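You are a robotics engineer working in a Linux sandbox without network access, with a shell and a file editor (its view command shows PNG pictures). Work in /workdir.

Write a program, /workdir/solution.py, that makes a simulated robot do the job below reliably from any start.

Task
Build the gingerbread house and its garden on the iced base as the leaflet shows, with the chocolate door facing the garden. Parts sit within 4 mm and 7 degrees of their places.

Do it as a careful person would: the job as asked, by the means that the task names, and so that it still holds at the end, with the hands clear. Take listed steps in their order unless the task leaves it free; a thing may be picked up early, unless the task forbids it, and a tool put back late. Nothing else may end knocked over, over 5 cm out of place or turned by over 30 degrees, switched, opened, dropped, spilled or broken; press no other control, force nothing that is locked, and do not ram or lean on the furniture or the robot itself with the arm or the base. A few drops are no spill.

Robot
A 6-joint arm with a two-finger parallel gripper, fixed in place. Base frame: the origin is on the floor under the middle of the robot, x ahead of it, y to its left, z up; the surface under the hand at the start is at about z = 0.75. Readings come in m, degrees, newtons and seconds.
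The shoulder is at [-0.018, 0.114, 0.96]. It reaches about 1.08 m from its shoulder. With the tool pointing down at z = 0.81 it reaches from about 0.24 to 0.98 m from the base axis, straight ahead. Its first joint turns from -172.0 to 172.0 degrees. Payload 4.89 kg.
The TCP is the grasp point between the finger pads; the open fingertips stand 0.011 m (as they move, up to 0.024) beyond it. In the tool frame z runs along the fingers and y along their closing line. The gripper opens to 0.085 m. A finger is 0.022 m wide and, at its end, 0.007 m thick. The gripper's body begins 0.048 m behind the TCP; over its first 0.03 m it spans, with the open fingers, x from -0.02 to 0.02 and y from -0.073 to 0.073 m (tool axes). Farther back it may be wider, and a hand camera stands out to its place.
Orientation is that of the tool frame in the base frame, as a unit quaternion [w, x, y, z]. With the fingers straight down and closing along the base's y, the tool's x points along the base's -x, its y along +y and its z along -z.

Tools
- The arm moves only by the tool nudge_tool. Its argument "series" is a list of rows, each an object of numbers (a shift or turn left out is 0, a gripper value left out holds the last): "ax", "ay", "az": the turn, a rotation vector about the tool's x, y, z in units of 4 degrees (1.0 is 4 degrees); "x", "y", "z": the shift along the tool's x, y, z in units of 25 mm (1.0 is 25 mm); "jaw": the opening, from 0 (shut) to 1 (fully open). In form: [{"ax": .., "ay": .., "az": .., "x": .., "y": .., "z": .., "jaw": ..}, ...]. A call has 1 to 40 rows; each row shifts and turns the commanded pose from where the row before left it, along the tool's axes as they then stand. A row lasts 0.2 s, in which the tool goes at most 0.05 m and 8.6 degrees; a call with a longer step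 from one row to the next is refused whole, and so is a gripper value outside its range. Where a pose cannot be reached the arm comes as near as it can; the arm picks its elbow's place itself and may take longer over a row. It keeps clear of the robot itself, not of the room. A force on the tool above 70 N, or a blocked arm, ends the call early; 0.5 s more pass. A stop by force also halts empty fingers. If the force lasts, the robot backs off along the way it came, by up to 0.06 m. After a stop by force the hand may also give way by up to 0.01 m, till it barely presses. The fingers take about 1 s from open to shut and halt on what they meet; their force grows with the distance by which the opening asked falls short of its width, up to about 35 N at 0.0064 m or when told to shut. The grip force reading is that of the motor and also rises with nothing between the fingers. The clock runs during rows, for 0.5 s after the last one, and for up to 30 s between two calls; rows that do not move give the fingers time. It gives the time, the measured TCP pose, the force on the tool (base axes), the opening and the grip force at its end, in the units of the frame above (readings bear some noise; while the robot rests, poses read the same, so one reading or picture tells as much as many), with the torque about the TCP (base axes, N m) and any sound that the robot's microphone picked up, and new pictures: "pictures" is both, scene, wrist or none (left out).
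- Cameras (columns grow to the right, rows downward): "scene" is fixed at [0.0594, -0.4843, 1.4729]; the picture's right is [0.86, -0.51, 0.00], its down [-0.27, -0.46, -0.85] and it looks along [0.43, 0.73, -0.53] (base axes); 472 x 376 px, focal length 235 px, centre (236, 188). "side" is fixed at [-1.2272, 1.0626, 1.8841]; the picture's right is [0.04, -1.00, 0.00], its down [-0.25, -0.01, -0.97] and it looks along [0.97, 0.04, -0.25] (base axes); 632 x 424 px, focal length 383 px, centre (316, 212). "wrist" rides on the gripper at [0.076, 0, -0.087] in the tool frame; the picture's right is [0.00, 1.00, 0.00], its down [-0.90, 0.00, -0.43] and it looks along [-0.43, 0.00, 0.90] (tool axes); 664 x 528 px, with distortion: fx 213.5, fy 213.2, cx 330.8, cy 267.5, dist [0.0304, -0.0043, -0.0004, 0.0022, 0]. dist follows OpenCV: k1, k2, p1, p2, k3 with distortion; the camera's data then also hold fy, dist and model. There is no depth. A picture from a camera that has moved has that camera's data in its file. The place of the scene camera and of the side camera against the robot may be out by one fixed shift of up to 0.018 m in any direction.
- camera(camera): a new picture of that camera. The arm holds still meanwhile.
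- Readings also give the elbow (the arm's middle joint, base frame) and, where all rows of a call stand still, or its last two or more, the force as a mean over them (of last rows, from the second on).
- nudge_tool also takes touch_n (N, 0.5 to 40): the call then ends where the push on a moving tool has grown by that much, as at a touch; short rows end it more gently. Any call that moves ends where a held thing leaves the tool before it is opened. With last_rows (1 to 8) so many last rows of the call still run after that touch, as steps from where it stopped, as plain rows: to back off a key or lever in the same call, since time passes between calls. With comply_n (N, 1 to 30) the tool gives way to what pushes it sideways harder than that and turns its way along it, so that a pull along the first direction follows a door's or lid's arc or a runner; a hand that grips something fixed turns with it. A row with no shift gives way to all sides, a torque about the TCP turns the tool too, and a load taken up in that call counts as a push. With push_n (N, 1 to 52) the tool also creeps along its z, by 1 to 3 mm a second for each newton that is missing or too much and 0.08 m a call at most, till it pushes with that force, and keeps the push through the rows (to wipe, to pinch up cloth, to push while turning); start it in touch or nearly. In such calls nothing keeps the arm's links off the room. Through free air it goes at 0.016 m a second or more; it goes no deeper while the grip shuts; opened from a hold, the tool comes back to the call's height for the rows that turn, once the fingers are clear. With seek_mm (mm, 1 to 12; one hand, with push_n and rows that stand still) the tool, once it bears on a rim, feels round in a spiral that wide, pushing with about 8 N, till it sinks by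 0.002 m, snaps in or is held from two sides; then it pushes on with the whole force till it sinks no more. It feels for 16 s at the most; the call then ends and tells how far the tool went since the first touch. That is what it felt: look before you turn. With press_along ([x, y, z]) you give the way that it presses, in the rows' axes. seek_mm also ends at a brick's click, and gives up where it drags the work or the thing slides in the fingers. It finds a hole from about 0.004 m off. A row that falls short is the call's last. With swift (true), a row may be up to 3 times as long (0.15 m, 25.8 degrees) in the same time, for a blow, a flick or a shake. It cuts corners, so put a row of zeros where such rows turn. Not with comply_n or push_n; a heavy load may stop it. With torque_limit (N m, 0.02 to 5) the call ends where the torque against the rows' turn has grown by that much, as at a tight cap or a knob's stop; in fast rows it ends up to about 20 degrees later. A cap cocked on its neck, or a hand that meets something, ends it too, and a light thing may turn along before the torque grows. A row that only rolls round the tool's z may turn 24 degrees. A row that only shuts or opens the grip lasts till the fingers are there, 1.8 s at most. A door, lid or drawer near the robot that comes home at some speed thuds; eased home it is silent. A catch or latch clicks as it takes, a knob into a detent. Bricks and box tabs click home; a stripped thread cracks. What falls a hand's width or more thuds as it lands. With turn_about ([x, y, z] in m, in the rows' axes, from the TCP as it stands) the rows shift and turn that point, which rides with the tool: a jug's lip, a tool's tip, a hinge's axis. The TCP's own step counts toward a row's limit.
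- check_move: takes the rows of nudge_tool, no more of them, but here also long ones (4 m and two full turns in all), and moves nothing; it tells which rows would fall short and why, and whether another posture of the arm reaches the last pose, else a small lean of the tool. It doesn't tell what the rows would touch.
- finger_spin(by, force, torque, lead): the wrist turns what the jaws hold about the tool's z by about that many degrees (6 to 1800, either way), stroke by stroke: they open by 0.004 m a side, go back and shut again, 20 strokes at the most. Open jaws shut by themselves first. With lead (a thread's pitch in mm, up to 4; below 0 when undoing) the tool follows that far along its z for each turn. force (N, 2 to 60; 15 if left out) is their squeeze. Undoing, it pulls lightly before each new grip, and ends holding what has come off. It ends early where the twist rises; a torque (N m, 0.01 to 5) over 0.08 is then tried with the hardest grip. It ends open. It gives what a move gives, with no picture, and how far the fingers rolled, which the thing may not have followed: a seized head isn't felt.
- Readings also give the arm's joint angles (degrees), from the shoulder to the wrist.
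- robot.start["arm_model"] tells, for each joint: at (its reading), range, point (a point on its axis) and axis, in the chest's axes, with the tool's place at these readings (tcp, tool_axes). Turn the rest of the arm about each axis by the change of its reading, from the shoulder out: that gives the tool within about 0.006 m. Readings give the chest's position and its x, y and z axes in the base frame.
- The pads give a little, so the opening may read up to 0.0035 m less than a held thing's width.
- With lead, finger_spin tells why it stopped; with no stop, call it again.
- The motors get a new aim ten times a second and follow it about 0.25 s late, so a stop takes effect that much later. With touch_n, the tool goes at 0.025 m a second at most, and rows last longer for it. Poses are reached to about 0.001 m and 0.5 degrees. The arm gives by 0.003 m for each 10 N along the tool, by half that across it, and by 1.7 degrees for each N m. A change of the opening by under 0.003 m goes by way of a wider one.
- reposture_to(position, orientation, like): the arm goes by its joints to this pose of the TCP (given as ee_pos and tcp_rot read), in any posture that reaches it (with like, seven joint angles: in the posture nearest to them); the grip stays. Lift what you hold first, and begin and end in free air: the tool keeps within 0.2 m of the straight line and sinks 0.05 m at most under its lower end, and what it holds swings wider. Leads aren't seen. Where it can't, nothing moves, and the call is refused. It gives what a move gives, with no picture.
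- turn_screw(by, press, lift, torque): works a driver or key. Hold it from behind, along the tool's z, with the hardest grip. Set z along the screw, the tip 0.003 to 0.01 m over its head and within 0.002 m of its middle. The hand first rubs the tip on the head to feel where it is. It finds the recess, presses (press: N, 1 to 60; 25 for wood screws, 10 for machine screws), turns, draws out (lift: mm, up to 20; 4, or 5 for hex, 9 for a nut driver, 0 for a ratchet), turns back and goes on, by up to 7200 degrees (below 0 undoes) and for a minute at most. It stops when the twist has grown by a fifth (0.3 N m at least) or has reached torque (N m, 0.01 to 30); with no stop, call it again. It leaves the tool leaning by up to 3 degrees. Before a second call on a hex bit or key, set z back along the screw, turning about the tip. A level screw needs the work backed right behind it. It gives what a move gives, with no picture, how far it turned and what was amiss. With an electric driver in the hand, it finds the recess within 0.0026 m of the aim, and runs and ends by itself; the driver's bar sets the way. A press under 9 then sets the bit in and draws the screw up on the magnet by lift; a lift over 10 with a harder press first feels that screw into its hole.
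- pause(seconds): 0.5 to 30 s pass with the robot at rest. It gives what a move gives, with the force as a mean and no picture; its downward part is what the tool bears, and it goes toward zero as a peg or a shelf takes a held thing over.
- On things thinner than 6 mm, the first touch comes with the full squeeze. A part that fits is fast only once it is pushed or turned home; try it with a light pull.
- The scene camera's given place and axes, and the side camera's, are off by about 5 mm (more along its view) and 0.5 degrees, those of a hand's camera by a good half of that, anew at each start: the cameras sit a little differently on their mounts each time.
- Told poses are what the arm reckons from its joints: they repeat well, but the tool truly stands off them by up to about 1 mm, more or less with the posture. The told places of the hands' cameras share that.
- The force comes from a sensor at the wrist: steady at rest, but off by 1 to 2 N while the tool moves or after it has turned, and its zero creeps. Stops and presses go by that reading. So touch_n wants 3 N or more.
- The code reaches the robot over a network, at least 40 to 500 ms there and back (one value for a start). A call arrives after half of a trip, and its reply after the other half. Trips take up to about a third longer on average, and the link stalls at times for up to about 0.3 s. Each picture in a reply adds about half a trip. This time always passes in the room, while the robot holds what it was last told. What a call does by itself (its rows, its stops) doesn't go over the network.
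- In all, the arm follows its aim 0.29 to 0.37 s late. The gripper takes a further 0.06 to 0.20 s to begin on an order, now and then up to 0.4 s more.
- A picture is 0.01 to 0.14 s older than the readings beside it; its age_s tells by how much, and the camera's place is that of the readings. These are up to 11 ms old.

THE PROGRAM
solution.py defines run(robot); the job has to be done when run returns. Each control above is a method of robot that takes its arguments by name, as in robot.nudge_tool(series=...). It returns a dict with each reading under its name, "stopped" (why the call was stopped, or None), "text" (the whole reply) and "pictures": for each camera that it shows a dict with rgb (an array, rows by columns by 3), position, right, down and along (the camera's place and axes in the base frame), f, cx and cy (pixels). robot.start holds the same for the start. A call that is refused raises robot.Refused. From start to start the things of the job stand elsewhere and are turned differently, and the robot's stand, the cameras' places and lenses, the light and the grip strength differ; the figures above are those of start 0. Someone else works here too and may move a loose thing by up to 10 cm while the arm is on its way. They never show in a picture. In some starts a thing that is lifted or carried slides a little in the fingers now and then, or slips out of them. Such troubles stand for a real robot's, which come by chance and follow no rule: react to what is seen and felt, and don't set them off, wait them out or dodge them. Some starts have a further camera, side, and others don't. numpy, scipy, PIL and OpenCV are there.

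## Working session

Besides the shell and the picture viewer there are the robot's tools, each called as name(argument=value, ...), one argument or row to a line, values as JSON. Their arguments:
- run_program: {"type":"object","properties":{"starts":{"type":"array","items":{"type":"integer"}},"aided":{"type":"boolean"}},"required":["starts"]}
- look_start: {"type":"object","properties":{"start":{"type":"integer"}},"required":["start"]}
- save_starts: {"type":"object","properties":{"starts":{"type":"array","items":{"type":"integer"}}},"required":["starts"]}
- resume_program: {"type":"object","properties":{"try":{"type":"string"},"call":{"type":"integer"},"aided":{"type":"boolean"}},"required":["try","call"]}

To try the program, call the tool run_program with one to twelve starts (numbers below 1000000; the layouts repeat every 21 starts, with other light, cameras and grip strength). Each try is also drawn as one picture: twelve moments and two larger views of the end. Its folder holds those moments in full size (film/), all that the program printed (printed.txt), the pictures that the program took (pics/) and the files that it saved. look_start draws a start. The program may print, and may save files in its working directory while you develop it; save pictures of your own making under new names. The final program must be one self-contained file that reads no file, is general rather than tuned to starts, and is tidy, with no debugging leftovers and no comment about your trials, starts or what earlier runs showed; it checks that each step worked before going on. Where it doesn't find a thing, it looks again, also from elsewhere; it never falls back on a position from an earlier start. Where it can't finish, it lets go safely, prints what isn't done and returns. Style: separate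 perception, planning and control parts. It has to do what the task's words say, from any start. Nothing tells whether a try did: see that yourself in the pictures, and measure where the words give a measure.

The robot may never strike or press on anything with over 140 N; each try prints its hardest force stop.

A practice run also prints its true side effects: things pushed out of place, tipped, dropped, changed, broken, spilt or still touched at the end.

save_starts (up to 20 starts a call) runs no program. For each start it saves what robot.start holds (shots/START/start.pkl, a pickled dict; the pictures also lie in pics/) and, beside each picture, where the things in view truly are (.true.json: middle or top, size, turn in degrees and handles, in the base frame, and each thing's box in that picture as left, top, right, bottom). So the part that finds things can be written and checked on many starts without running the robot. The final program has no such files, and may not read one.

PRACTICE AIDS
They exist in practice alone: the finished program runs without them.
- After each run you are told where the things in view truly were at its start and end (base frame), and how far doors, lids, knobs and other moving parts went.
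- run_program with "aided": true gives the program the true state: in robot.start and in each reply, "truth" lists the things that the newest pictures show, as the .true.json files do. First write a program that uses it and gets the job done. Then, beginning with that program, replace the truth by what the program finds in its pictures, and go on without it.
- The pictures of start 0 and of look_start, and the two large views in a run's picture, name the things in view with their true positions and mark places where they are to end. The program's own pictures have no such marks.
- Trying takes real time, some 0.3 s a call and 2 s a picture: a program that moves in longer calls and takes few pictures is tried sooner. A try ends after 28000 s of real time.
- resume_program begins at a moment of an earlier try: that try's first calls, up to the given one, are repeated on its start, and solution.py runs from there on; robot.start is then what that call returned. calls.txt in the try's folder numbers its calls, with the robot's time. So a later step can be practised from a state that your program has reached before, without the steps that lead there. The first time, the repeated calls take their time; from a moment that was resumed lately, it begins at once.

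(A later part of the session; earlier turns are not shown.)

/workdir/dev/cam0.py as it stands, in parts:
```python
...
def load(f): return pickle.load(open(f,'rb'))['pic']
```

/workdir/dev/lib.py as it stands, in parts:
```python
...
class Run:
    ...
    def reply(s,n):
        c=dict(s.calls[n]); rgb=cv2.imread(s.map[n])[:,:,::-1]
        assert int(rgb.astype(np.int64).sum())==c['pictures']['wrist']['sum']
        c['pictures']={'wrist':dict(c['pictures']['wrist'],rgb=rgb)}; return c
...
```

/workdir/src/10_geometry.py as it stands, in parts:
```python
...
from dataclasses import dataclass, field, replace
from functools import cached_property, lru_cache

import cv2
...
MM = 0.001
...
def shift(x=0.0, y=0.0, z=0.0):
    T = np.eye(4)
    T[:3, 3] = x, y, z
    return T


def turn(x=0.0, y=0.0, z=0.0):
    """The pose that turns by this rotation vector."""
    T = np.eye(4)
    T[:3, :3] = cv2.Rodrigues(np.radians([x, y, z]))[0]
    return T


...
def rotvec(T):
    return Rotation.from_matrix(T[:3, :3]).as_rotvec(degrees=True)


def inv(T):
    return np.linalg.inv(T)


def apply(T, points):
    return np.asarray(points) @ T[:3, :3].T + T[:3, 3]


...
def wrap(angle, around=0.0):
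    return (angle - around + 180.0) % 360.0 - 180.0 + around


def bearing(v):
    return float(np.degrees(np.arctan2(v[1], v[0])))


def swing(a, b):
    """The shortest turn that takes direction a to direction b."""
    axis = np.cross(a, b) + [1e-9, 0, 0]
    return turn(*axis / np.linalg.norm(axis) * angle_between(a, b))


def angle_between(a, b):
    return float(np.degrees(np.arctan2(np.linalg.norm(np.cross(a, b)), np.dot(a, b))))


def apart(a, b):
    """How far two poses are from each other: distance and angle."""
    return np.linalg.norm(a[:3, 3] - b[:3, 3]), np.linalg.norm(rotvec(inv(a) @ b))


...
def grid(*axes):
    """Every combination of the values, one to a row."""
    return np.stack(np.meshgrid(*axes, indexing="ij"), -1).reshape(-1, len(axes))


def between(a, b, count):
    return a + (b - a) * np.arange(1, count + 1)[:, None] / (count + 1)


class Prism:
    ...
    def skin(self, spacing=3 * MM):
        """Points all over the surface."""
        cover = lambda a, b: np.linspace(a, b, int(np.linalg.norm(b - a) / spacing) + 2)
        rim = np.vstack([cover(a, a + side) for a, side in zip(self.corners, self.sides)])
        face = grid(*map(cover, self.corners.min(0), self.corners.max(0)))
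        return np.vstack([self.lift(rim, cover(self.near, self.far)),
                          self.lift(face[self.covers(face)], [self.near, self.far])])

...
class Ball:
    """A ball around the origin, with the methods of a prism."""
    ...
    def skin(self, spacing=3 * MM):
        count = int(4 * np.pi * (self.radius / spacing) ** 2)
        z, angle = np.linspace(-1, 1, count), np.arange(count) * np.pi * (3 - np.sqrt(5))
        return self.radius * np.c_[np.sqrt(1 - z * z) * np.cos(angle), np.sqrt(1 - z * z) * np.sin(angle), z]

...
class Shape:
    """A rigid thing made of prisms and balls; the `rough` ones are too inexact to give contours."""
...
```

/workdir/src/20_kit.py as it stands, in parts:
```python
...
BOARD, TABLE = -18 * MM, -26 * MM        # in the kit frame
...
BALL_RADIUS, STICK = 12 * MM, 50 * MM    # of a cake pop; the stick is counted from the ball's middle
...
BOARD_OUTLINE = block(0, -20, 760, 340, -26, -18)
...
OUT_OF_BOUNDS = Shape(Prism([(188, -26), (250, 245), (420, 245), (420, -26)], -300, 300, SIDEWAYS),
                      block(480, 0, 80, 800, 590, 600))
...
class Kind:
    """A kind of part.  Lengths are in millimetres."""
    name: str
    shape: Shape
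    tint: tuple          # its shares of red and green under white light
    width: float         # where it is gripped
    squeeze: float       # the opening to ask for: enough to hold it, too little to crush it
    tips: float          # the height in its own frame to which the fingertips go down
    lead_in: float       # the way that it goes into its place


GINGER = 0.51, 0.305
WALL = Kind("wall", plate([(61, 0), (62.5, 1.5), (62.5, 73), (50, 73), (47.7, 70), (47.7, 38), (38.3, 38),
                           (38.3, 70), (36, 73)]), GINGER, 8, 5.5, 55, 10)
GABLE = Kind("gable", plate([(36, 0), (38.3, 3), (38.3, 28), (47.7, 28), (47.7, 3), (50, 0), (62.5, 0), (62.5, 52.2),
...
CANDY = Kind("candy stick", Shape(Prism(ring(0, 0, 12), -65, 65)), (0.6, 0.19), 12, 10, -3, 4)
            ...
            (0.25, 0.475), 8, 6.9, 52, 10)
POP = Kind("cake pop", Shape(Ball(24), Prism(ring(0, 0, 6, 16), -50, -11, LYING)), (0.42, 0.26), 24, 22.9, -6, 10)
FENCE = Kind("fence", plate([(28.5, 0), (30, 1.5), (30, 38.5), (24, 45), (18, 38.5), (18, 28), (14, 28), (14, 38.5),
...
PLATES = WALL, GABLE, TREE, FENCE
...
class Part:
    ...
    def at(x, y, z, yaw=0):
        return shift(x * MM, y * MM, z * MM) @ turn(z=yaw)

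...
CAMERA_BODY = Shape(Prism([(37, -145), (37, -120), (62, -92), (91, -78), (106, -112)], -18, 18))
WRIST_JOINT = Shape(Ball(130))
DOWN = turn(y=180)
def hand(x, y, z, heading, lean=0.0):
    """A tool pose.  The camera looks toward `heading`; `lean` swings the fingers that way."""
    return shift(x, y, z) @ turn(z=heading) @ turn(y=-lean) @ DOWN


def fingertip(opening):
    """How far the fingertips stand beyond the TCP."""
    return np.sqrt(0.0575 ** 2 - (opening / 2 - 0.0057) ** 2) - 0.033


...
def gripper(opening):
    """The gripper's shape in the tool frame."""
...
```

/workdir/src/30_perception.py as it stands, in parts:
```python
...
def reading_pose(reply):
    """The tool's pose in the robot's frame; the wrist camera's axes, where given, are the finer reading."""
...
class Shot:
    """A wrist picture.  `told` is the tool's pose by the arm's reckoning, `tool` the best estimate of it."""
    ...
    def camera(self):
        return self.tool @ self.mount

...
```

View /workdir/start0/pics/000_wrist.png

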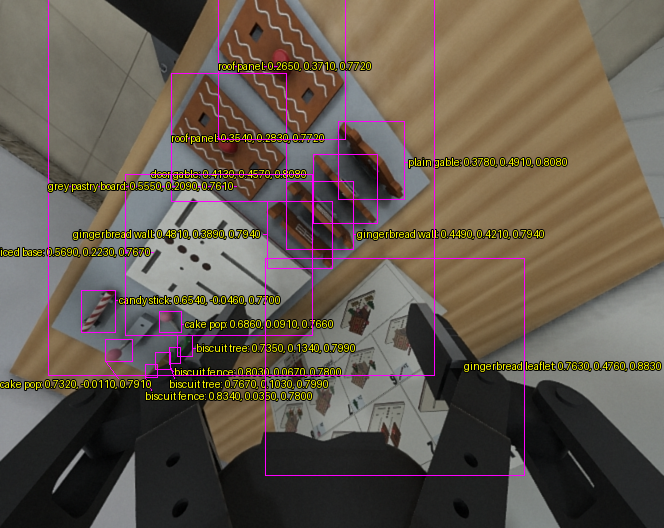

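View /workdir/start0/pics/000_scene.png

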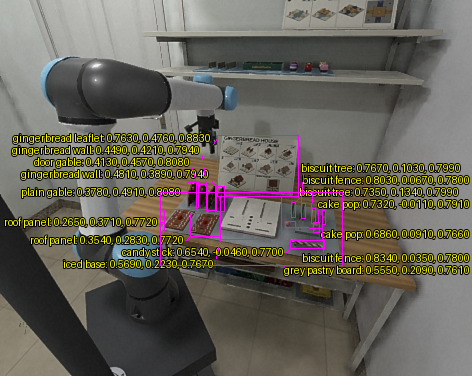

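```bash
cd /workdir; sed -n '/^class Job/,/^# ---- debug/p' runs/007_start0/solution.py; ls runs/007_start0; head -c 5000 runs/007_start0/log.txt; python3 - <<E
import json,pickle,glob
print(glob.glob('shots/0/**',recursive=True))
d=json.load(open(glob.glob('shots/0/**/*wrist*.true.json',recursive=True)[0]))
print(json.dumps(d)[:3000])
E
```

```text
class Job:
    def __init__(self, robot):
        self.arm, self.kit, self.mount = Arm(robot), None, CAMERA_MOUNT
    def go(self,*poses,**k): return self.arm.move(*[self.kit@p for p in poses],**k)
    def look(self,*poses,**k):
        self.go(*poses,look=True,**k); return Shot(self.arm.reply,self.mount)
    def survey(self):
        self.kit,score=spot_base(Shot(self.arm.reply)); note('spot',score)
        s=self.look(hand(0,0.02,0.2,90,-15)); self.kit,score=spot_base(s); note('spot',score)
        shots=[self.look(p) for p in (hand(0.05,-0.01,0.11,0,-10),hand(0,0.04,0.08,90,-20),hand(0,-0.02,0.12,90,20),hand(-0.05,-0.01,0.11,180,-10))]
        self.kit,self.mount,share=calibrate(shots,self.kit); note('cal',six(self.kit),six(inv(CAMERA_MOUNT)@self.mount),share)
    def transfer(self,name,rest,seat,grasp,opening,approach,carry=0.13,release=0.016):
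        note(name)
        g=rest@grasp; up=lambda T,z:shift(0,0,z-T[2,3])@T
        self.go(up(inv(self.kit)@self.arm.goal,0.15),up(g,0.15),opening=opening)
        self.look(shift(0,0,0.04)@g)
        self.go(g,stride=0.01,touch_n=5)
        self.arm.grip(0,look=True)
        self.go(shift(0,0,0.02)@g,stride=0.005)
        s=seat@grasp; z=max(carry+grasp[2,3]-0.03,s[2,3]+approach+0.02)
        self.look(up(g,z),stride=0.03)
        sh=self.look(up(s@shift(0,0,-approach),z),s@shift(0,0,-approach),stride=0.03)
        at,n=register(sh,self.kit); note('reg',six(inv(self.kit)@at),n)
        s=inv(self.kit)@at@s
        ok=self.go(s@shift(0,0,0.002),stride=0.003,touch_n=5,look=True); note('depth',six(inv(s)@inv(self.kit)@self.arm.pose))
        self.arm.grip(release)
        self.look(inv(self.kit)@self.arm.goal@shift(0,0,-0.05),stride=0.015)
def run(robot):
    j=Job(robot); j.survey()
    j.look(hand(-0.36,0.055,0.16,90),hand(-0.36,0.055,0.12,0,15))
    j.look(hand(-0.36,0.055,0.18,90),hand(0.38,0.055,0.18,180),hand(0.36,0.055,0.06,180,30))
    j.look(hand(0.36,0.055,0.12,180,30),hand(0.25,-0.12,0.12,90,30),hand(0.25,-0.13,0.05,90,35))
    T=fingertip(0.008)
    top=lambda h,d:hand(0,0,h-d+T,0)
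    R=lambda x:shift(x,0.055,BOARD)@turn(z=90)
    for x,sx in((-0.18,0.043),(-0.225,-0.043)):
        j.transfer('wall',R(x),shift(sx,0.04,-0.01)@turn(z=90),top(0.073,0.018),0.02,0.016,0.09)
    for x,sy in((-0.275,-0.003),(-0.325,0.083)):
        j.transfer('gable',R(x),shift(0,sy,0)@turn(z=180),top(0.101,0.026),0.02,0.07,0.11)
    for x,side in((-0.195,1),(-0.32,-1)):
        sx,sz=on_slope(47,0)
        j.transfer('roof',shift(x,-0.11,BOARD),shift(side*sx*MM,0.04,sz*MM)@turn(y=side*PITCH),hand(0,0,0.011+fingertip(0.02),90),0.04,0.02,0.17,0.034)
    j.transfer('candy',shift(0.25,-0.13,-0.006)@turn(z=-90),shift(0,0.04,0.110),hand(0,0,-0.003+fingertip(0.012),90),0.026,0.01,0.15,0.02)
    for x,sx,h in((0.18,-0.086,0),(0.225,0.086,180)):
        j.transfer('tree',R(x),shift(sx,-0.05,-0.01)@turn(z=h),top(0.082,0.03),0.02,0.016,0.14)
    for x,sx,h in((0.275,-0.062,0),(0.32,0.062,180)):
        j.transfer('fence',R(x),shift(sx,-0.103,-0.01)@turn(z=h),top(0.045,0.02),0.02,0.016,0.14)
    j.look(hand(0,-0.1,0.17,90),hand(0,-0.12,0.15,90,20))


# ---- debug wrapper
calls.pkl
calls.txt
film
film.png
log.txt
pics
printed.txt
solution.py
spot 0.8740214109420776
  #1 t3.4 nudge9 [ -0.28  19.37 200.10] h90 F[-1.2, 0.0, 1.3] w0.0853 g0.0 PIC mean force: [-0.61, -0.62, 1.05]
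spot 0.9375274181365967
  #2 t8.1 nudge15 [ 50.13 -10.39 109.70] h0 F[0.4, 0.2, -0.7] w0.0853 g0.1 PIC mean force: [0.34, 0.2, -0.61]
  #3 t12.2 nudge15 [  0.00  39.88  79.50] h90 F[-0.7, -0.6, 1.3] w0.0853 g0.1 PIC mean force: [-0.72, -0.49, 1.45]
  #4 t14.9 nudge8 [ -0.28 -20.79 120.10] h90 F[-0.2, -0.2, 0.0] w0.0853 g0.1 PIC mean force: [-0.36, -0.41, 0.43]
  #5 t19.1 nudge15 [-50.49 -10.32 109.60] h-180 F[-1.3, -1.1, 2.2] w0.0853 g0.1 PIC mean force: [-1.2, -1.04, 2.23]
cal [569.24 222.45 775.71   0.00   0.00 -45.09] [ 2.34  1.08  6.72  0.14 -0.03  0.12] 0.9971099395290877
  #6 t26.6 nudge28 [-360.35   54.72  119.39] h0 F[0.4, -0.3, 0.0] w0.0853 g0.0 PIC mean force: [0.42, -0.21, 0.0]
  #7 t35.4 nudge38 [ 358.99   55.66   59.39] h-180 F[-1.0, -1.4, 0.3] w0.0853 g0.0 PIC mean force: [-1.35, -0.77, 0.2]
  #8 t40.5 nudge20 [ 249.19 -129.56   50.09] h90 F[-0.1, -0.9, 0.0] w0.0853 g0.0 PIC mean force: [-0.02, -0.94, -0.14]
wall
  #9 t45.0 nudge17 [-180.53   53.53  149.99] h90 F[-0.4, -0.3, 0.8] w0.0204 g0.1  mean force: [-0.68, -0.12, 0.86]
  #10 t46.8 nudge4 [-180.25   53.39  101.49] h90 F[-0.4, -0.6, 1.3] w0.0204 g0.0 PIC mean force: [-0.31, -0.4, 0.98]
  #11 t49.9 nudge7 [-180.46   53.74   61.59] h90 F[0.1, 0.2, -0.3] w0.0204 g0.0  touch_n=5 mean force: [0.07, 0.27, -0.14]
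  #12 t51.5 nudge1 [-180.46   53.74   61.59] h90 F[0.2, 0.2, -0.3] w0.0063 g34.2 PIC mean force: [0.12, 0.24, -0.27]
  #13 t54.0 nudge7 [-180.60   53.60   81.39] h90 F[0.1, 0.1, -1.3] w0.0063 g33.4  mean force: [-0.04, 0.22, -1.19]
  #14 t55.8 nudge4 [-179.76   53.60  139.79] h90 F[0.0, 0.2, -1.3] w0.0063 g34.6 PIC mean force: [-0.37, 0.2, -0.81]
  #15 t59.3 nudge12 [ 43.29  39.11  85.59] h90 F[0.1, -0.2, -0.6] w0.0063 g34.2 PIC mean force: [0.23, 0.11, -0.92]
reg [-0.24  0.08  0.18 -0.05 -0.03  0.00] 388
  #16 t62.0 nudge8 [ 42.94  39.46  68.49] h90 F[0.2, 0.0, 0.2] w0.0063 g33.8 PIC touch_n=5 mean force: [-0.43, -0.07, 1.33] stopped in row 8: the force on the tool changed by as much as was asked; the commanded pose now lies on the row's line, as far along as the tool got
depth [ 0.69 -0.22  1.15  0.07 -0.01 -0.12]
  #17 t64.1 nudge1 [ 42.94  39.46  68.49] h90 F[0.1, 0.2, 0.3] w0.016 g0.0  mean force: [0.2, 0.21, 0.07]
  #18 t66.3 nudge6 [  42.87   39.10  117.99] h90 F[0.3, 0.1, -0.6] w0.016 g0.1 PIC mean force: [-0.01, 0.01, -0.5]
wall
  #19 t69.4 nudge10 [-225.30   54.94  149.79] h90 F[0.5, -0.1, -0.2] w0.0199 g0.0  mean force: [-0.08, 0.5, -0.28]
  #20 t71.2 nudge4 [-225.08   55.01  101.39] h90 F[0.4, 0.1, -0.2] w0.0199 g0.0 PIC mean force: [0.27, 0.18, -0.43]
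  #21 t74.3 nudge7 [-225.30   55.36   61.59] h90 F[0.0, 0.6, -0.1] w0.0199 g0.0  touch_n=5 mean force: [-0.09, 0.41, -0.09]
  #22 t76.1 nudge1 [-225.23   55.43   61.59] h90 F[0.0, 0.1, -0.1] w0.0061 g33.8 PIC mean force: [-0.03, 0.37, -0.08]
  #23 t78.6 nudge7 [-225.01   55.36   81.89] h90 F[0.0, -0.2, -1.3] w0.0061 g33.5  mean force: [-0.06, 0.1, -1.11]
  #24 t80.3 nudge4 [-225.08   55.29  139.59] h90 F[0.0, 0.1, -1.3] w0.0061 g34.2 PIC mean force: [-0.35, 0.19, -0.96]
  #25 t83.6 nudge11 [-43.54  39.96  85.59] h90 F[0.1, 0.4, -0.7] w0.0061 g33.9 PIC mean force: [0.39, 0.53, -1.04]
reg [-0.06 -0.19  0.23 -0.05  0.02  0.02] 348
  #26 t86.5 nudge8 [-43.26  40.38  68.39] h90 F[-0.4, -0.6, 2.6] w0.0061 g33.6 PIC touch_n=5 mean force: [-0.29, -0.43, 2.0]
depth [-0.52  0.21  1.29  0.13 -0.01  0.01]
  #27 t88.4 nudge1 [-43.05  40.45  67.29] h90 F[-0.1, -0.4, 0.0] w0.016 g0.1  mean force: [-0.21, -0.43, 1.05]
  #28 t90.5 nudge6 [-43.33  40.31 117.59] h90 F[0.0, -0.2, -0.7] w0.016 g0.0 PIC mean force: [-0.3, -0.39, -0.46]
gable
  #29 t93.5 nudge9 [-275.71   55.64  149.89] h90 F[0.2, -0.4, -0.1] w0.0199 g0.0  mean force: [-0.27, 0.04, -0.21]
  #30 t95.1 nudge3 [-275.29   56.06  121.39] h90 F[0.1, -0.4, 0.2] w0.0199 g0.2 PIC mean force: [0.21, -0.22, -0.28]
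  #31 t98.2 nudge7 [-275.29   55.64   81.59] h90 F[-0.3, 0.2, -0.5] w0.0199 g0.1  touch_n=5 mean force: [-0.09, 0.3, -0.25]
  #32 t100.0 nudge1 [-275.29   55.64   81.59] h90 F[-0.3, 0.3, -0.3] w0.0061 g33.9 PIC mean force: [-0.19, 0.24, -0.25]
  #33 t102.5 nudge7 [-275.50   55.99  101.69] h90 F[0.0, 0.2, -1.2] w0.0061 g33.7  mean force: [-0.17, 0.09, -1.18]
  #34 t104.5 nudge5 [-275.50   55.71  189.29] h90 F[-0.1, 0.2, -1.3] w0.0061 g33.0 PIC mean force: [-0.51, 0.05, -0.95]
  #35 t108.6 nudge15 [ -0.20  -2.82 169.19] h180 F[-1.0, -0.2, -0.1] w0.0061 g33.1 PIC mean force: [-0.73, -0.09, -0.08]
reg [ 0.07 -0.21 -0.16  0.01 -0.07  0.00] 468
  #36 t114.9 nudge27 [-0.70 -2.75 99.49] h180 F[-0.1, -0.2, 1.6] w0.0061 g32.8 PIC touch_n=5 mean force: [-1.01, 0.32, 5.67] stopped in row 27: the force on the tool changed by as much as was asked; the commanded pose now lies on the row's line, as far along as the tool got
depth [-0.66 -0.48 -0.18  0.09 -0.11  0.30]
  #37 t116.4 nudge1 [-0.77 -2.83 99.49] h180 F[0.['shots/0/', 'shots/0/start.pkl', 'shots/0/pics', 'shots/0/pics/000_wrist.true.json', 'shots/0/pics/000_scene.png', 'shots/0/pics/000_side.true.json', 'shots/0/pics/000_wrist.json', 'shots/0/pics/000_scene.json', 'shots/0/pics/000_scene.true.json', 'shots/0/pics/000_wrist.png', 'shots/0/pics/000_side.json', 'shots/0/pics/000_side.png']
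{"time_s": 0.0, "things": [{"name": "gingerbread wall", "centre": [0.481, 0.389, 0.794], "size": [0.125, 0.008, 0.073], "yaw": -135.0, "tilt": 0, "foot_top_z": [0.758, 0.831], "box": [267, 201, 332, 268]}, {"name": "door gable", "centre": [0.413, 0.457, 0.808], "size": [0.125, 0.011, 0.101], "yaw": -135.0, "tilt": 0, "foot_top_z": [0.758, 0.859], "box": [313, 154, 377, 223]}, {"name": "roof panel", "centre": [0.354, 0.283, 0.772], "size": [0.092, 0.136, 0.028], "yaw": 135.0, "tilt": 0, "foot_top_z": [0.758, 0.786], "box": [171, 73, 286, 201]}, {"name": "biscuit tree", "centre": [0.735, 0.134, 0.799], "size": [0.052, 0.008, 0.082], "yaw": -135.0, "tilt": 0, "foot_top_z": [0.758, 0.84], "box": [177, 335, 192, 356]}, {"name": "biscuit fence", "centre": [0.803, 0.067, 0.78], "size": [0.06, 0.008, 0.045], "yaw": -135.0, "tilt": 0, "foot_top_z": [0.758, 0.803], "box": [155, 352, 170, 369]}, {"name": "cake pop", "centre": [0.686, 0.091, 0.766], "size": [0.024, 0.024, 0.062], "yaw": -84.0, "tilt": 79, "foot_top_z": [0.749, 0.784], "box": [159, 311, 181, 332]}, {"name": "gingerbread wall", "centre": [0.449, 0.421, 0.794], "size": [0.125, 0.008, 0.073], "yaw": -135.0, "tilt": 0, "foot_top_z": [0.758, 0.831], "box": [286, 181, 353, 249]}, {"name": "plain gable", "centre": [0.378, 0.491, 0.808], "size": [0.125, 0.008, 0.101], "yaw": -135.0, "tilt": 0, "foot_top_z": [0.758, 0.859], "box": [338, 121, 404, 199]}, {"name": "roof panel", "centre": [0.265, 0.371, 0.772], "size": [0.092, 0.136, 0.028], "yaw": 135.0, "tilt": 0, "foot_top_z": [0.758, 0.786], "box": [218, -2, 345, 139]}, {"name": "biscuit tree", "centre": [0.767, 0.103, 0.799], "size": [0.052, 0.008, 0.082], "yaw": -135.0, "tilt": 0, "foot_top_z": [0.758, 0.84], "box": [169, 347, 180, 363]}, {"name": "biscuit fence", "centre":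 [0.834, 0.035, 0.78], "size": [0.06, 0.008, 0.045], "yaw": -135.0, "tilt": 0, "foot_top_z": [0.758, 0.803], "box": [145, 364, 157, 377]}, {"name": "cake pop", "centre": [0.732, -0.011, 0.791], "size": [0.024, 0.024, 0.062], "yaw": 135.0, "tilt": 0, "foot_top_z": [0.76, 0.822], "box": [105, 339, 132, 361]}, {"name": "candy stick", "centre": [0.654, -0.046, 0.77], "size": [0.012, 0.012, 0.13], "yaw": 45.0, "tilt": 90, "foot_top_z": [0.764, 0.776], "box": [81, 290, 115, 332]}, {"name": "iced base", "centre": [0.569, 0.223, 0.767], "size": [0.24, 0.25, 0.018], "yaw": -45.0, "tilt": 0, "foot_top_z": [0.758, 0.776], "box": [125, 174, 312, 335]}, {"name": "gingerbread leaflet", "centre": [0.763, 0.476, 0.883], "size": [0.42, 0.193, 0.265], "yaw": -41.0, "tilt": 0, "foot_top_z": [0.75, 1.015], "box": [265, 258, 524, 475]}, {"name": "grey pastry board", "centre": [0.555, 0.209, 0.761], "size": [0.76, 0.34, 0.022], "yaw": -45.0, "tilt": 0, "foot_top_z": [0.75, 0.772], "box": [48, -4, 434, 375]}]}
```

```bash
cd /workdir; python3 - <<E
import pickle,numpy as np
np.set_printoptions(precision=4,suppress=True)
d=pickle.load(open('shots/0/start.pkl','rb'))
for k,v in d.items():
    if k!='pictures': print(k,':',v)
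E
cat runs/009_start0/printed.txt | head -30; cat runs/009_start0/log.txt | head -20; ls runs/009_start0
```

```text
stopped : None
text : time: 0.0
ee_pos: [0.4536, 0.4313, 1.0555]
tcp_rot: [0.0, 0.0, 1.0, 0.0]
wrist_force: [0.0, 0.0, 0.0]
wrist_torque: [0.0, 0.0, 0.0]
width: 0.0853
gripper_force: 0.1
joint angles: [34.3, 11.4, 0.0, 90.2, 101.6, 90.0, 34.4]
elbow: [0.1261, 0.0531, 1.377]
chest position: [0.0, -0.0, 0.96]
chest axes: [[1.0, 0.0, 0.0], [0.0, 1.0, 0.0], [0.0, 0.0, 1.0]]
time : 0.0
ee_pos : [0.4536, 0.4313, 1.0555]
tcp_rot : [0.0, 0.0, 1.0, 0.0]
wrist_force : [0.0, 0.0, 0.0]
wrist_torque : [0.0, 0.0, 0.0]
width : 0.0853
gripper_force : 0.1
joint angles : [34.3, 11.4, 0.0, 90.2, 101.6, 90.0, 34.4]
elbow : [0.1261, 0.0531, 1.377]
chest position : [0.0, -0.0, 0.96]
chest axes : [[1.0, 0.0, 0.0], [0.0, 1.0, 0.0], [0.0, 0.0, 1.0]]
arm_model : {'at': [34.34, 11.44, 0.0, 90.19, 101.63, 90.0, 34.35], 'range': [[-170.0, 170.0], [-95.0, 112.0], [0.0, 0.0], [2.0, 164.0], [-66.0, 273.0], [-170.0, 170.0], [-175.0, 175.0]], 'point': [[0.06, 0.0, 0.0], [-0.0179, 0.1139, 0.0], [-0.0179, 0.1139, 0.0], [0.1257, 0.0533, 0.4166], [0.4427, 0.27, 0.3375], [0.371, 0.3748, 0.3375], [0.4536, 0.4312, 0.2375]], 'axis': [[0.0, 0.0, 1.0], [-0.5642, 0.8257, 0.0], [0.0, 0.0, 0.0], [-0.5642, 0.8257, 0.0], [0.5642, -0.8257, 0.0], [-0.8257, -0.5642, 0.0], [0.0, 0.0, -1.0]], 'slides': [False, False, False, False, False, False, False], 'tcp': [0.4536, 0.4312, 0.0955], 'tool_axes': [[-1.0, 0.0002, 0.0], [0.0002, 1.0, 0.0], [0.0, 0.0, -1.0]]}
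[(array([176.07, -10.61, -10.00]), [0.024, 0.024, 0.062], -39.0, 79), (array([280.72, -50.20,  15.00]), [0.024, 0.024, 0.062], 180.0, 0)]
24 0.0244 0.0 0.0244 0.0 None [(array([280.72, -50.20,  15.00]), [0.024, 0.024, 0.062], 180.0, 0)] [(array([280.72, -50.20,  15.00]), [0.024, 0.024, 0.062], 180.0, 0)]
23.5 0.0235 0.5 0.0235 0.8 None [(array([280.01, -49.50,  21.00]), [0.024, 0.024, 0.062], 180.0, 1)] [(array([280.72, -50.20,  15.00]), [0.024, 0.024, 0.062], 180.0, 0)]
23 0.0235 0.2 0.0235 0.0 None [(array([280.01, -49.50,  21.00]), [0.024, 0.024, 0.062], 180.0, 1)] [(array([280.72, -50.20,  15.00]), [0.024, 0.024, 0.062], 180.0, 0)]
22.6 0.0229 0.6 0.0229 0.5 None [(array([280.01, -49.50,  21.00]), [0.024, 0.024, 0.062], 180.0, 0)] [(array([280.01, -49.50,  15.00]), [0.024, 0.024, 0.062], 180.0, 0)]
22.2 0.0225 1.3 0.0225 0.9 None [(array([280.01, -49.50,  21.00]), [0.024, 0.024, 0.062], 180.0, 0)] [(array([280.01, -49.50,  15.00]), [0.024, 0.024, 0.062], 180.0, 0)]
21.8 0.0225 0.1 0.0225 0.2 stopped in row 1: the held thing left the tool; the commanded pose is now the measured one [(array([280.01, -49.50,  15.00]), [0.024, 0.024, 0.062], 180.0, 0)] [(array([280.01, -49.50,  15.00]), [0.024, 0.024, 0.062], 180.0, 0)]
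ball [ 0.16 -0.03 -0.01] [ 0.63  0.78  0.00] 51.0
0.0235 0.7 [(array([175.36,  -9.90, -10.00]), [0.024, 0.024, 0.062], -39.0, 79), (array([280.01, -49.50,  15.00]), [0.024, 0.024, 0.062], 180.0, 0)]
0.0235 1.0 [(array([176.07, -10.61,  79.00]), [0.024, 0.024, 0.062], -39.0, 79), (array([280.01, -49.50,  15.00]), [0.024, 0.024, 0.062], 180.0, 0)]
0.0235 0.3 [(array([176.07, -10.61,  79.00]), [0.024, 0.024, 0.062], -39.0, 80), (array([280.01, -49.50,  15.00]), [0.024, 0.024, 0.062], 180.0, 0)]
[(array([176.07, -10.61, -10.00]), [0.024, 0.024, 0.062], -39.0, 79), (array([280.01, -49.50,  15.00]), [0.024, 0.024, 0.062], 180.0, 0)]
  #1 t3.9 nudge15 [229.88 -50.56 159.50] h90 F[-0.9, -0.6, 0.9] w0.0853 g0.0 PIC mean force: [-0.35, -0.77, 0.5]
  #2 t6.4 nudge4 [280.37 -50.56 139.30] h90 F[-0.7, -0.4, 0.7] w0.0344 g0.1  mean force: [-0.46, -0.41, 0.67]
  #3 t8.8 nudge7 [279.80 -50.42  51.10] h90 F[-0.8, -0.5, 0.8] w0.0344 g0.1  mean force: [-0.45, -0.52, 0.79]
  #4 t10.1 nudge1 [279.73 -50.35  51.10] h90 F[-0.6, -0.3, 1.0] w0.0244 g0.0  mean force: [-0.79, -0.46, 0.93]
  #5 t12.1 nudge5 [280.08 -50.84  57.00] h90 F[-0.7, -0.3, 0.4] w0.0244 g0.0 PIC mean force: [-0.67, -0.41, 0.46]
  #6 t14.2 nudge5 [280.30 -50.35  51.20] h90 F[-0.7, -0.5, 0.9] w0.0244 g0.0  mean force: [-0.56, -0.51, 0.91]
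  #7 t15.5 nudge1 [280.30 -50.35  51.30] h90 F[-0.7, -0.5, 0.8] w0.0292 g0.0 PIC mean force: [-0.64, -0.43, 0.89]
  #8 t17.1 nudge1 [280.30 -50.35  51.30] h90 F[-0.9, -0.6, 0.9] w0.0235 g0.5  mean force: [-0.69, -0.41, 0.94]
  #9 t19.0 nudge5 [279.87 -50.63  56.70] h90 F[-0.6, -0.6, 0.0] w0.0235 g0.8 PIC mean force: [-0.6, -0.44, 0.23]
  #10 t21.1 nudge5 [280.16 -50.35  50.80] h90 F[-0.8, -0.6, 1.0] w0.0235 g0.2  mean force: [-0.66, -0.5, 1.17]
  #11 t22.5 nudge1 [280.08 -50.42  50.80] h90 F[-0.9, -0.6, 1.0] w0.0296 g0.0 PIC mean force: [-0.75, -0.47, 0.97]
  #12 t24.7 nudge1 [280.23 -50.42  50.80] h90 F[-0.8, -0.5, 0.7] w0.0235 g0.2  mean force: [-0.73, -0.44, 0.9]
  #13 t26.6 nudge5 [279.87 -50.49  56.70] h90 F[-0.8, -0.6, 0.2] w0.0235 g0.0 PIC mean force: [-0.75, -0.5, 0.19]
  #14 t28.8 nudge5 [279.94 -50.42  50.40] h90 F[-0.5, -0.7, 0.9] w0.0235 g0.0  mean force: [-0.58, -0.6, 0.88]
  #15 t30.2 nudge1 [279.94 -50.42  50.50] h90 F[-0.8, -0.7, 1.0] w0.0283 g0.2 PIC mean force: [-0.68, -0.56, 0.86]
  #16 t32.8 nudge1 [279.94 -50.42  50.60] h90 F[-0.4, -0.7, 0.8] w0.0229 g0.6  mean force: [-0.67, -0.53, 0.8]
  #17 t34.8 nudge5 [280.23 -50.42  56.70] h90 F[-0.8, -0.5, 0.5] w0.0229 g0.5 PIC mean force: [-0.69, -0.53, 0.42]
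  #18 t36.9 nudge5 [280.30 -50.35  50.70] h90 F[-0.4, -0.5, 0.8] w0.0229 g0.5  mean force: [-0.47, -0.56, 0.88]
  #19 t38.3 nudge1 [280.30 -50.35  50.70] h90 F[-0.4, -0.6, 0.7] w0.0288 g0.0 PIC mean force: [-0.45, -0.62, 0.86]
  #20 t39.8 nudge1 [280.30 -50.35  50.80] h90 F[-0.5, -0.4, 0.9] w0.0225 g1.3  mean force: [-0.42, -0.54, 0.93]
calls.pkl
calls.txt
film
film.png
log.txt
pics
printed.txt
solution.py
```

```bash
cd /workdir/src; cat > 40_planning.py <<'E'


# ======================================================================================== planning

class Trouble(Exception):
    """A step did not work."""


class Kinematics:
    """The arm's joints, from the model in the first reading.  Poses are in the robot's frame."""

    def __init__(self, start):
        model = start["arm_model"]
        real = np.any(model["axis"], axis=1)
        self.points = np.add(model["point"], start["chest position"])[real]
        self.axes, self.rest, self.limits = (np.array(model[key])[real] for key in ("axis", "at", "range"))
        self.tool = reading_pose(start)

    def forward(self, angles):
        """The tool's pose, and each joint's point and axis."""
        T, joints = np.eye(4), []
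        for point, axis, change in zip(self.points, self.axes, angles - self.rest):
            joints.append((apply(T, point), T[:3, :3] @ axis))
            T = T @ shift(*point) @ turn(*axis * change) @ shift(*-point)
        return T @ self.tool, *np.swapaxes(joints, 0, 1)

    def inverse(self, pose, reserve=0.0):
        """The joint angles for a pose, or None if they do not keep `reserve` away from their limits."""
        angles = self.rest.copy()
        for _ in range(40):
            tool, points, axes = self.forward(angles)
            error = np.r_[pose[:3, 3] - tool[:3, 3], np.radians(rotvec(pose @ inv(tool)))]
            if np.linalg.norm(error) < 1e-6:
                angles[-1] = wrap(angles[-1])
                return angles if (np.abs(angles - self.limits.mean(1)) < np.ptp(self.limits, 1) / 2 - reserve).all() else None
            jacobian = np.c_[np.cross(axes, tool[:3, 3] - points), axes].T
            change = np.degrees(np.linalg.lstsq(jacobian, error, rcond=1e-3)[0])
            angles += change / max(1.0, np.abs(change).max() / 25)
        return None

    def glide(self, start, end, stride, swivel):
        """Poses on the way to `end`: the TCP goes straight, and the tool turns as the joints would turn it."""
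        a, b = self.inverse(start, -5), self.inverse(end, -5)
        if a is None or b is None:
            raise Trouble("the arm does not reach there")
        turned = lambda count: [self.forward(angles)[0] for angles in np.linspace(a, b, count + 1)]
        rate = 8 * max(apart(p, q)[1] for p, q in pairwise(turned(8)))
        poses = turned(int(max(apart(start, end)[0] / stride, rate / swivel)) + 1)
        for pose, point in zip(poses, np.linspace(start[:3, 3], end[:3, 3], len(poses))):
            pose[:3, 3] = point
        return poses[1:-1] + [end]


def raised(pose, height):
    return shift(z=max(0.0, height - pose[2, 3])) @ pose


def heading_of(tool):
    return bearing(-(inv(swing([0, 0, -1], tool[:3, 2])) @ tool)[:3, 0])


def grasps(kind, pose):
    """Tool poses that grip a part, each with a cost."""
    reach = fingertip(kind.width * MM)
    if kind is POP:
        stick = -pose[:3, 2]
        lying = stick[2] > -0.9
        ways = grid(np.arange(0, 360, 15) + bearing(stick), (0, -36, -44, -52)) if lying else grid(range(0, 360, 30), [0])
        for heading, lean in ways:
            tool = hand(*pose[:3, 3], heading, lean) @ shift(3 * MM * bool(lean), 0, -kind.tips * -MM - reach)
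            across, along = np.abs(stick @ tool[:3, 1]), angle_between(stick, tool[:3, 2])
            if across < 0.55 and (along < 48 or not lean):
                yield tool, 4 * across + abs(along - 38) / 10 * lying + abs(wrap(heading - 90)) / 180
        return
    for along, heading in grid((0, -15, 15, -30, 30) if kind is CANDY else [0], (0, 180) if kind in PLATES else (90, 270)):
        tool = pose @ hand(0, along * MM, kind.tips * MM + reach, heading)
        yield tool, abs(along) / 8 + abs(wrap(heading_of(tool) - 80)) / 90


class Planner:
    """Chooses grasps, seats and routes that keep the hand clear of the things, given as (shape, pose)."""

    MARGINS = 12, 7, 4, 2            # in millimetres, which are also the cells of the reliefs
    CORNER, SIZE = np.array([-700, -600]), np.array([1400, 1200])

    def __init__(self, kinematics, kit, things):
        self.kinematics, self.kit = kinematics, kit
        floor, heights = (np.full(self.SIZE, level, np.float32) for level in (TABLE, -1.0))
        x, y = self.cells(BOARD_OUTLINE.vertices)
        floor[x.min() - 2:x.max() + 2, y.min() - 2:y.max() + 2] = BOARD
        for shape, pose in [*things, (OUT_OF_BOUNDS, np.eye(4))]:
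            points = apply(pose, shape.skin)
            np.maximum.at(heights, self.cells(points), points[:, 2])
        disc = lambda radius: cv2.getStructuringElement(cv2.MORPH_ELLIPSE, (2 * radius + 1,) * 2)
        self.reliefs = {margin: np.maximum(floor + 1.2 * MM, cv2.dilate(heights, disc(margin)) + margin * MM / 2)
                        for margin in self.MARGINS}

    def cells(self, points):
        return tuple(np.clip(np.round(points[:, :2] / MM).astype(int) - self.CORNER, 0, self.SIZE - 1).T)

    def body(self, tool, opening, reserve=0.0):
        """Points on the hand and the wrist; None if the pose is out of reach."""
        angles = self.kinematics.inverse(self.kit @ tool, reserve)
        if angles is None:
            return None
        joints = [*apply(inv(self.kit), self.kinematics.forward(angles)[1][3:5]), apply(tool, [0, 0, -WRIST_LENGTH])]
        return np.vstack([apply(tool, gripper(opening).skin), apply(tool, CAMERA_BODY.skin),
                          *(joint + WRIST_JOINT for joint in joints)])

    def overlap(self, points, margin):
        """How far the points would have to rise to be clear by the margin."""
        return (self.reliefs[margin][self.cells(points)] - points[:, 2]).max()

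    def clearance(self, points):
        return next((margin for margin in self.MARGINS if self.overlap(points, margin) <= 0), 0)

    def room(self, tool, opening):
        """The margin in millimetres that the hand has there and on its way up; -1 if that is out of reach."""
        points = self.body(tool, opening, 7)
        if points is None or self.kinematics.inverse(self.kit @ shift(z=0.06) @ tool, 4) is None:
            return -1
        return self.clearance(points)

    def route(self, start, end, opening, load):
        """Waypoints that lead over everything, no higher than needed; `load` are held points in the tool frame."""
        height = -np.inf
        for tool in [self.kit @ start, *self.kinematics.glide(self.kit @ start, self.kit @ end, 15 * MM, 7)]:
            tool = inv(self.kit) @ tool
            points = self.body(tool, opening, -10)
            if points is None:
                raise Trouble("the way is out of reach")
            height = max(height, tool[2, 3] + self.overlap(np.vstack([points, apply(tool, load)]), 12) + 6 * MM)
        if height > 0.4:
            raise Trouble("the way is blocked")
        return [raised(start, height)] * int(height > start[2, 3]) + [raised(end, height)] * int(height > end[2, 3]) + [end]

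    def grasp(self, kind, pose):
        """The best grasp of a part and the opening to come with; None if there is no room."""
        choices = []
        for tool, cost in grasps(kind, pose):
            for play in (12, 7):
                opening = (kind.width + play) * MM
                room = self.room(tool, opening)
                if room > 0:
                    ready = kind is not POP or stands_up(inv(tool) @ pose)
                    choices.append((cost - min(room, 7) - play / 2 - 20 * ready, tool, opening))
        return min(choices, key=lambda choice: choice[0])[1:] if choices else None

    def seat(self, kind, seats, held):
        """The seat that leaves the hand most room and lets the camera see the base."""
        def merit(seat):
            tool = seat @ inv(held)
            room = self.room(tool, kind.release)
            view = np.cos(np.radians(heading_of(tool) - bearing([0, 0.06, 0] - seat[:3, 3])))
            return -np.inf if room < 0 else room + 3 * view

        best = max(seats, key=merit)
        if merit(best) == -np.inf:
            raise Trouble("its place is out of reach")
        return best

    def resting_place(self, pose, held):
        """Where to lay a pop down so that it can be taken again for standing it up."""
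        for x, y, way in grid((-0.2, -0.28, 0.17), (-0.11, -0.06), (90, 45, 135, 0, 180)):
            place = shift(x, y, BOARD + BALL_RADIUS) @ turn(z=way - bearing(-pose[:3, 2])) @ shift(*-pose[:3, 3]) @ pose
            place = place @ swing([0, 0, -1], place[:3, :3].T @ apply(turn(z=way) @ turn(y=10), [1, 0, 0]))
            if (self.clearance(apply(shift(z=3 * MM) @ place, POP.shape.skin)) >= 12
                    and self.room(shift(z=2 * MM) @ place @ inv(held), POP.release) >= 7):
                grasp = self.grasp(POP, place)
                if grasp and stands_up(inv(grasp[0]) @ place):
                    return place
        raise Trouble("there is no room to turn it")


def stands_up(held):
    """Whether a pop, held like this, can be stood up with the hand clear of the base."""
    return angle_between(-held[:3, 2], [0, 0, 1]) < 52
E
cat > 50_control.py <<'E'


# ========================================================================================= control

FULL_OPENING = 0.085


class Arm:
    """Moves the tool through poses in the kit frame and keeps the newest readings."""

    def __init__(self, robot):
        self.robot, self.reply, self.rig = robot, robot.start, Rig()
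        self.kinematics = Kinematics(robot.start)
        self.commanded = reading_pose(robot.start)
        self.lost = False                # whether a held thing was reported to have left the fingers

    @property
    def pose(self):
        return inv(self.rig.kit) @ reading_pose(self.reply)

    @property
    def opening(self):
        return self.reply["width"]

    def shot(self):
        if "wrist" not in (self.reply.get("pictures") or {}):
            self.reply = {**self.reply, **self.robot.camera(camera="wrist")}
        return Shot(self.reply, self.rig)

    def nudge(self, rows, **options):
        self.reply = self.robot.nudge_tool(series=rows, **options)
        self.lost |= "left the tool" in (self.reply["stopped"] or "")
        if self.reply["stopped"]:
            self.commanded = reading_pose(self.reply)
        return not self.reply["stopped"]

    def move(self, *poses, stride=0.04, swivel=7.0, opening=None, look=False, **options):
        """Goes through the poses, at most `stride` and `swivel` to a row; tells whether nothing stopped it."""
        path = [self.commanded]
        for pose in poses:
            path += self.kinematics.glide(path[-1], self.rig.kit @ pose, stride, swivel)
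        steps = [inv(a) @ b for a, b in pairwise(path + path[-1:] * 2)]
        rows = [dict(zip(("x", "y", "z", "ax", "ay", "az"), map(float, np.r_[d[:3, 3] / 0.025, rotvec(d) / 4])))
                for d in steps]
        if opening is not None:
            rows[0]["jaw"] = float(opening / FULL_OPENING)
        for first in range(0, len(rows), 40):
            if look and first + 40 >= len(rows):
                options["pictures"] = "wrist"
            if not self.nudge(rows[first:first + 40], **options):
                return False
        error = inv(path[-1]) @ reading_pose(self.reply)
        if np.linalg.norm(error[:3, 3]) > 6 * MM:
            self.commanded = reading_pose(self.reply)
            return False
        self.commanded = path[-1] if options.get("touch_n") else path[-1] @ shift(*error[:3, 3] / 3) @ turn(*rotvec(error) / 3)
        return True

    def grip(self, opening):
        self.nudge([{"jaw": float(opening / FULL_OPENING)}])
E
python3 - <<'E'
import re
p='/workdir/src/10_geometry.py'; s=open(p).read()
s=s.replace("from functools import cached_property, lru_cache\n","from functools import cached_property, lru_cache\n")
s=s.replace('''def between(a, b, count):''','''def pairwise(items):
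    return zip(items, items[1:])


def between(a, b, count):''')
open(p,'w').write(s)
p='/workdir/src/20_kit.py'; s=open(p).read()
s=s.replace('WRIST_JOINT = Shape(Ball(130))','WRIST_JOINT, WRIST_LENGTH = Ball(130).skin(8 * MM), 0.242')
s=s.replace('''    lead_in: float       # the way that it goes into its place
''','''    lead_in: float       # the way that it goes into its place

    @property
    def release(self):
        return (self.width + 8) * MM
''')
s=s.replace("24, 22.9, -6, 10)","24, 22.9, -6.5, 10)")
open(p,'w').write(s)
p='/workdir/src/40_planning.py'; s=open(p).read()
s=s.replace("-kind.tips * -MM - reach","-kind.tips * MM - reach")
open(p,'w').write(s)
E
python3 --version; python3 -c "import numpy,scipy,cv2;print(numpy.__version__,scipy.__version__,cv2.__version__)"
```

```text
Python 3.13.15
2.3.5 1.16.1 4.12.0
```

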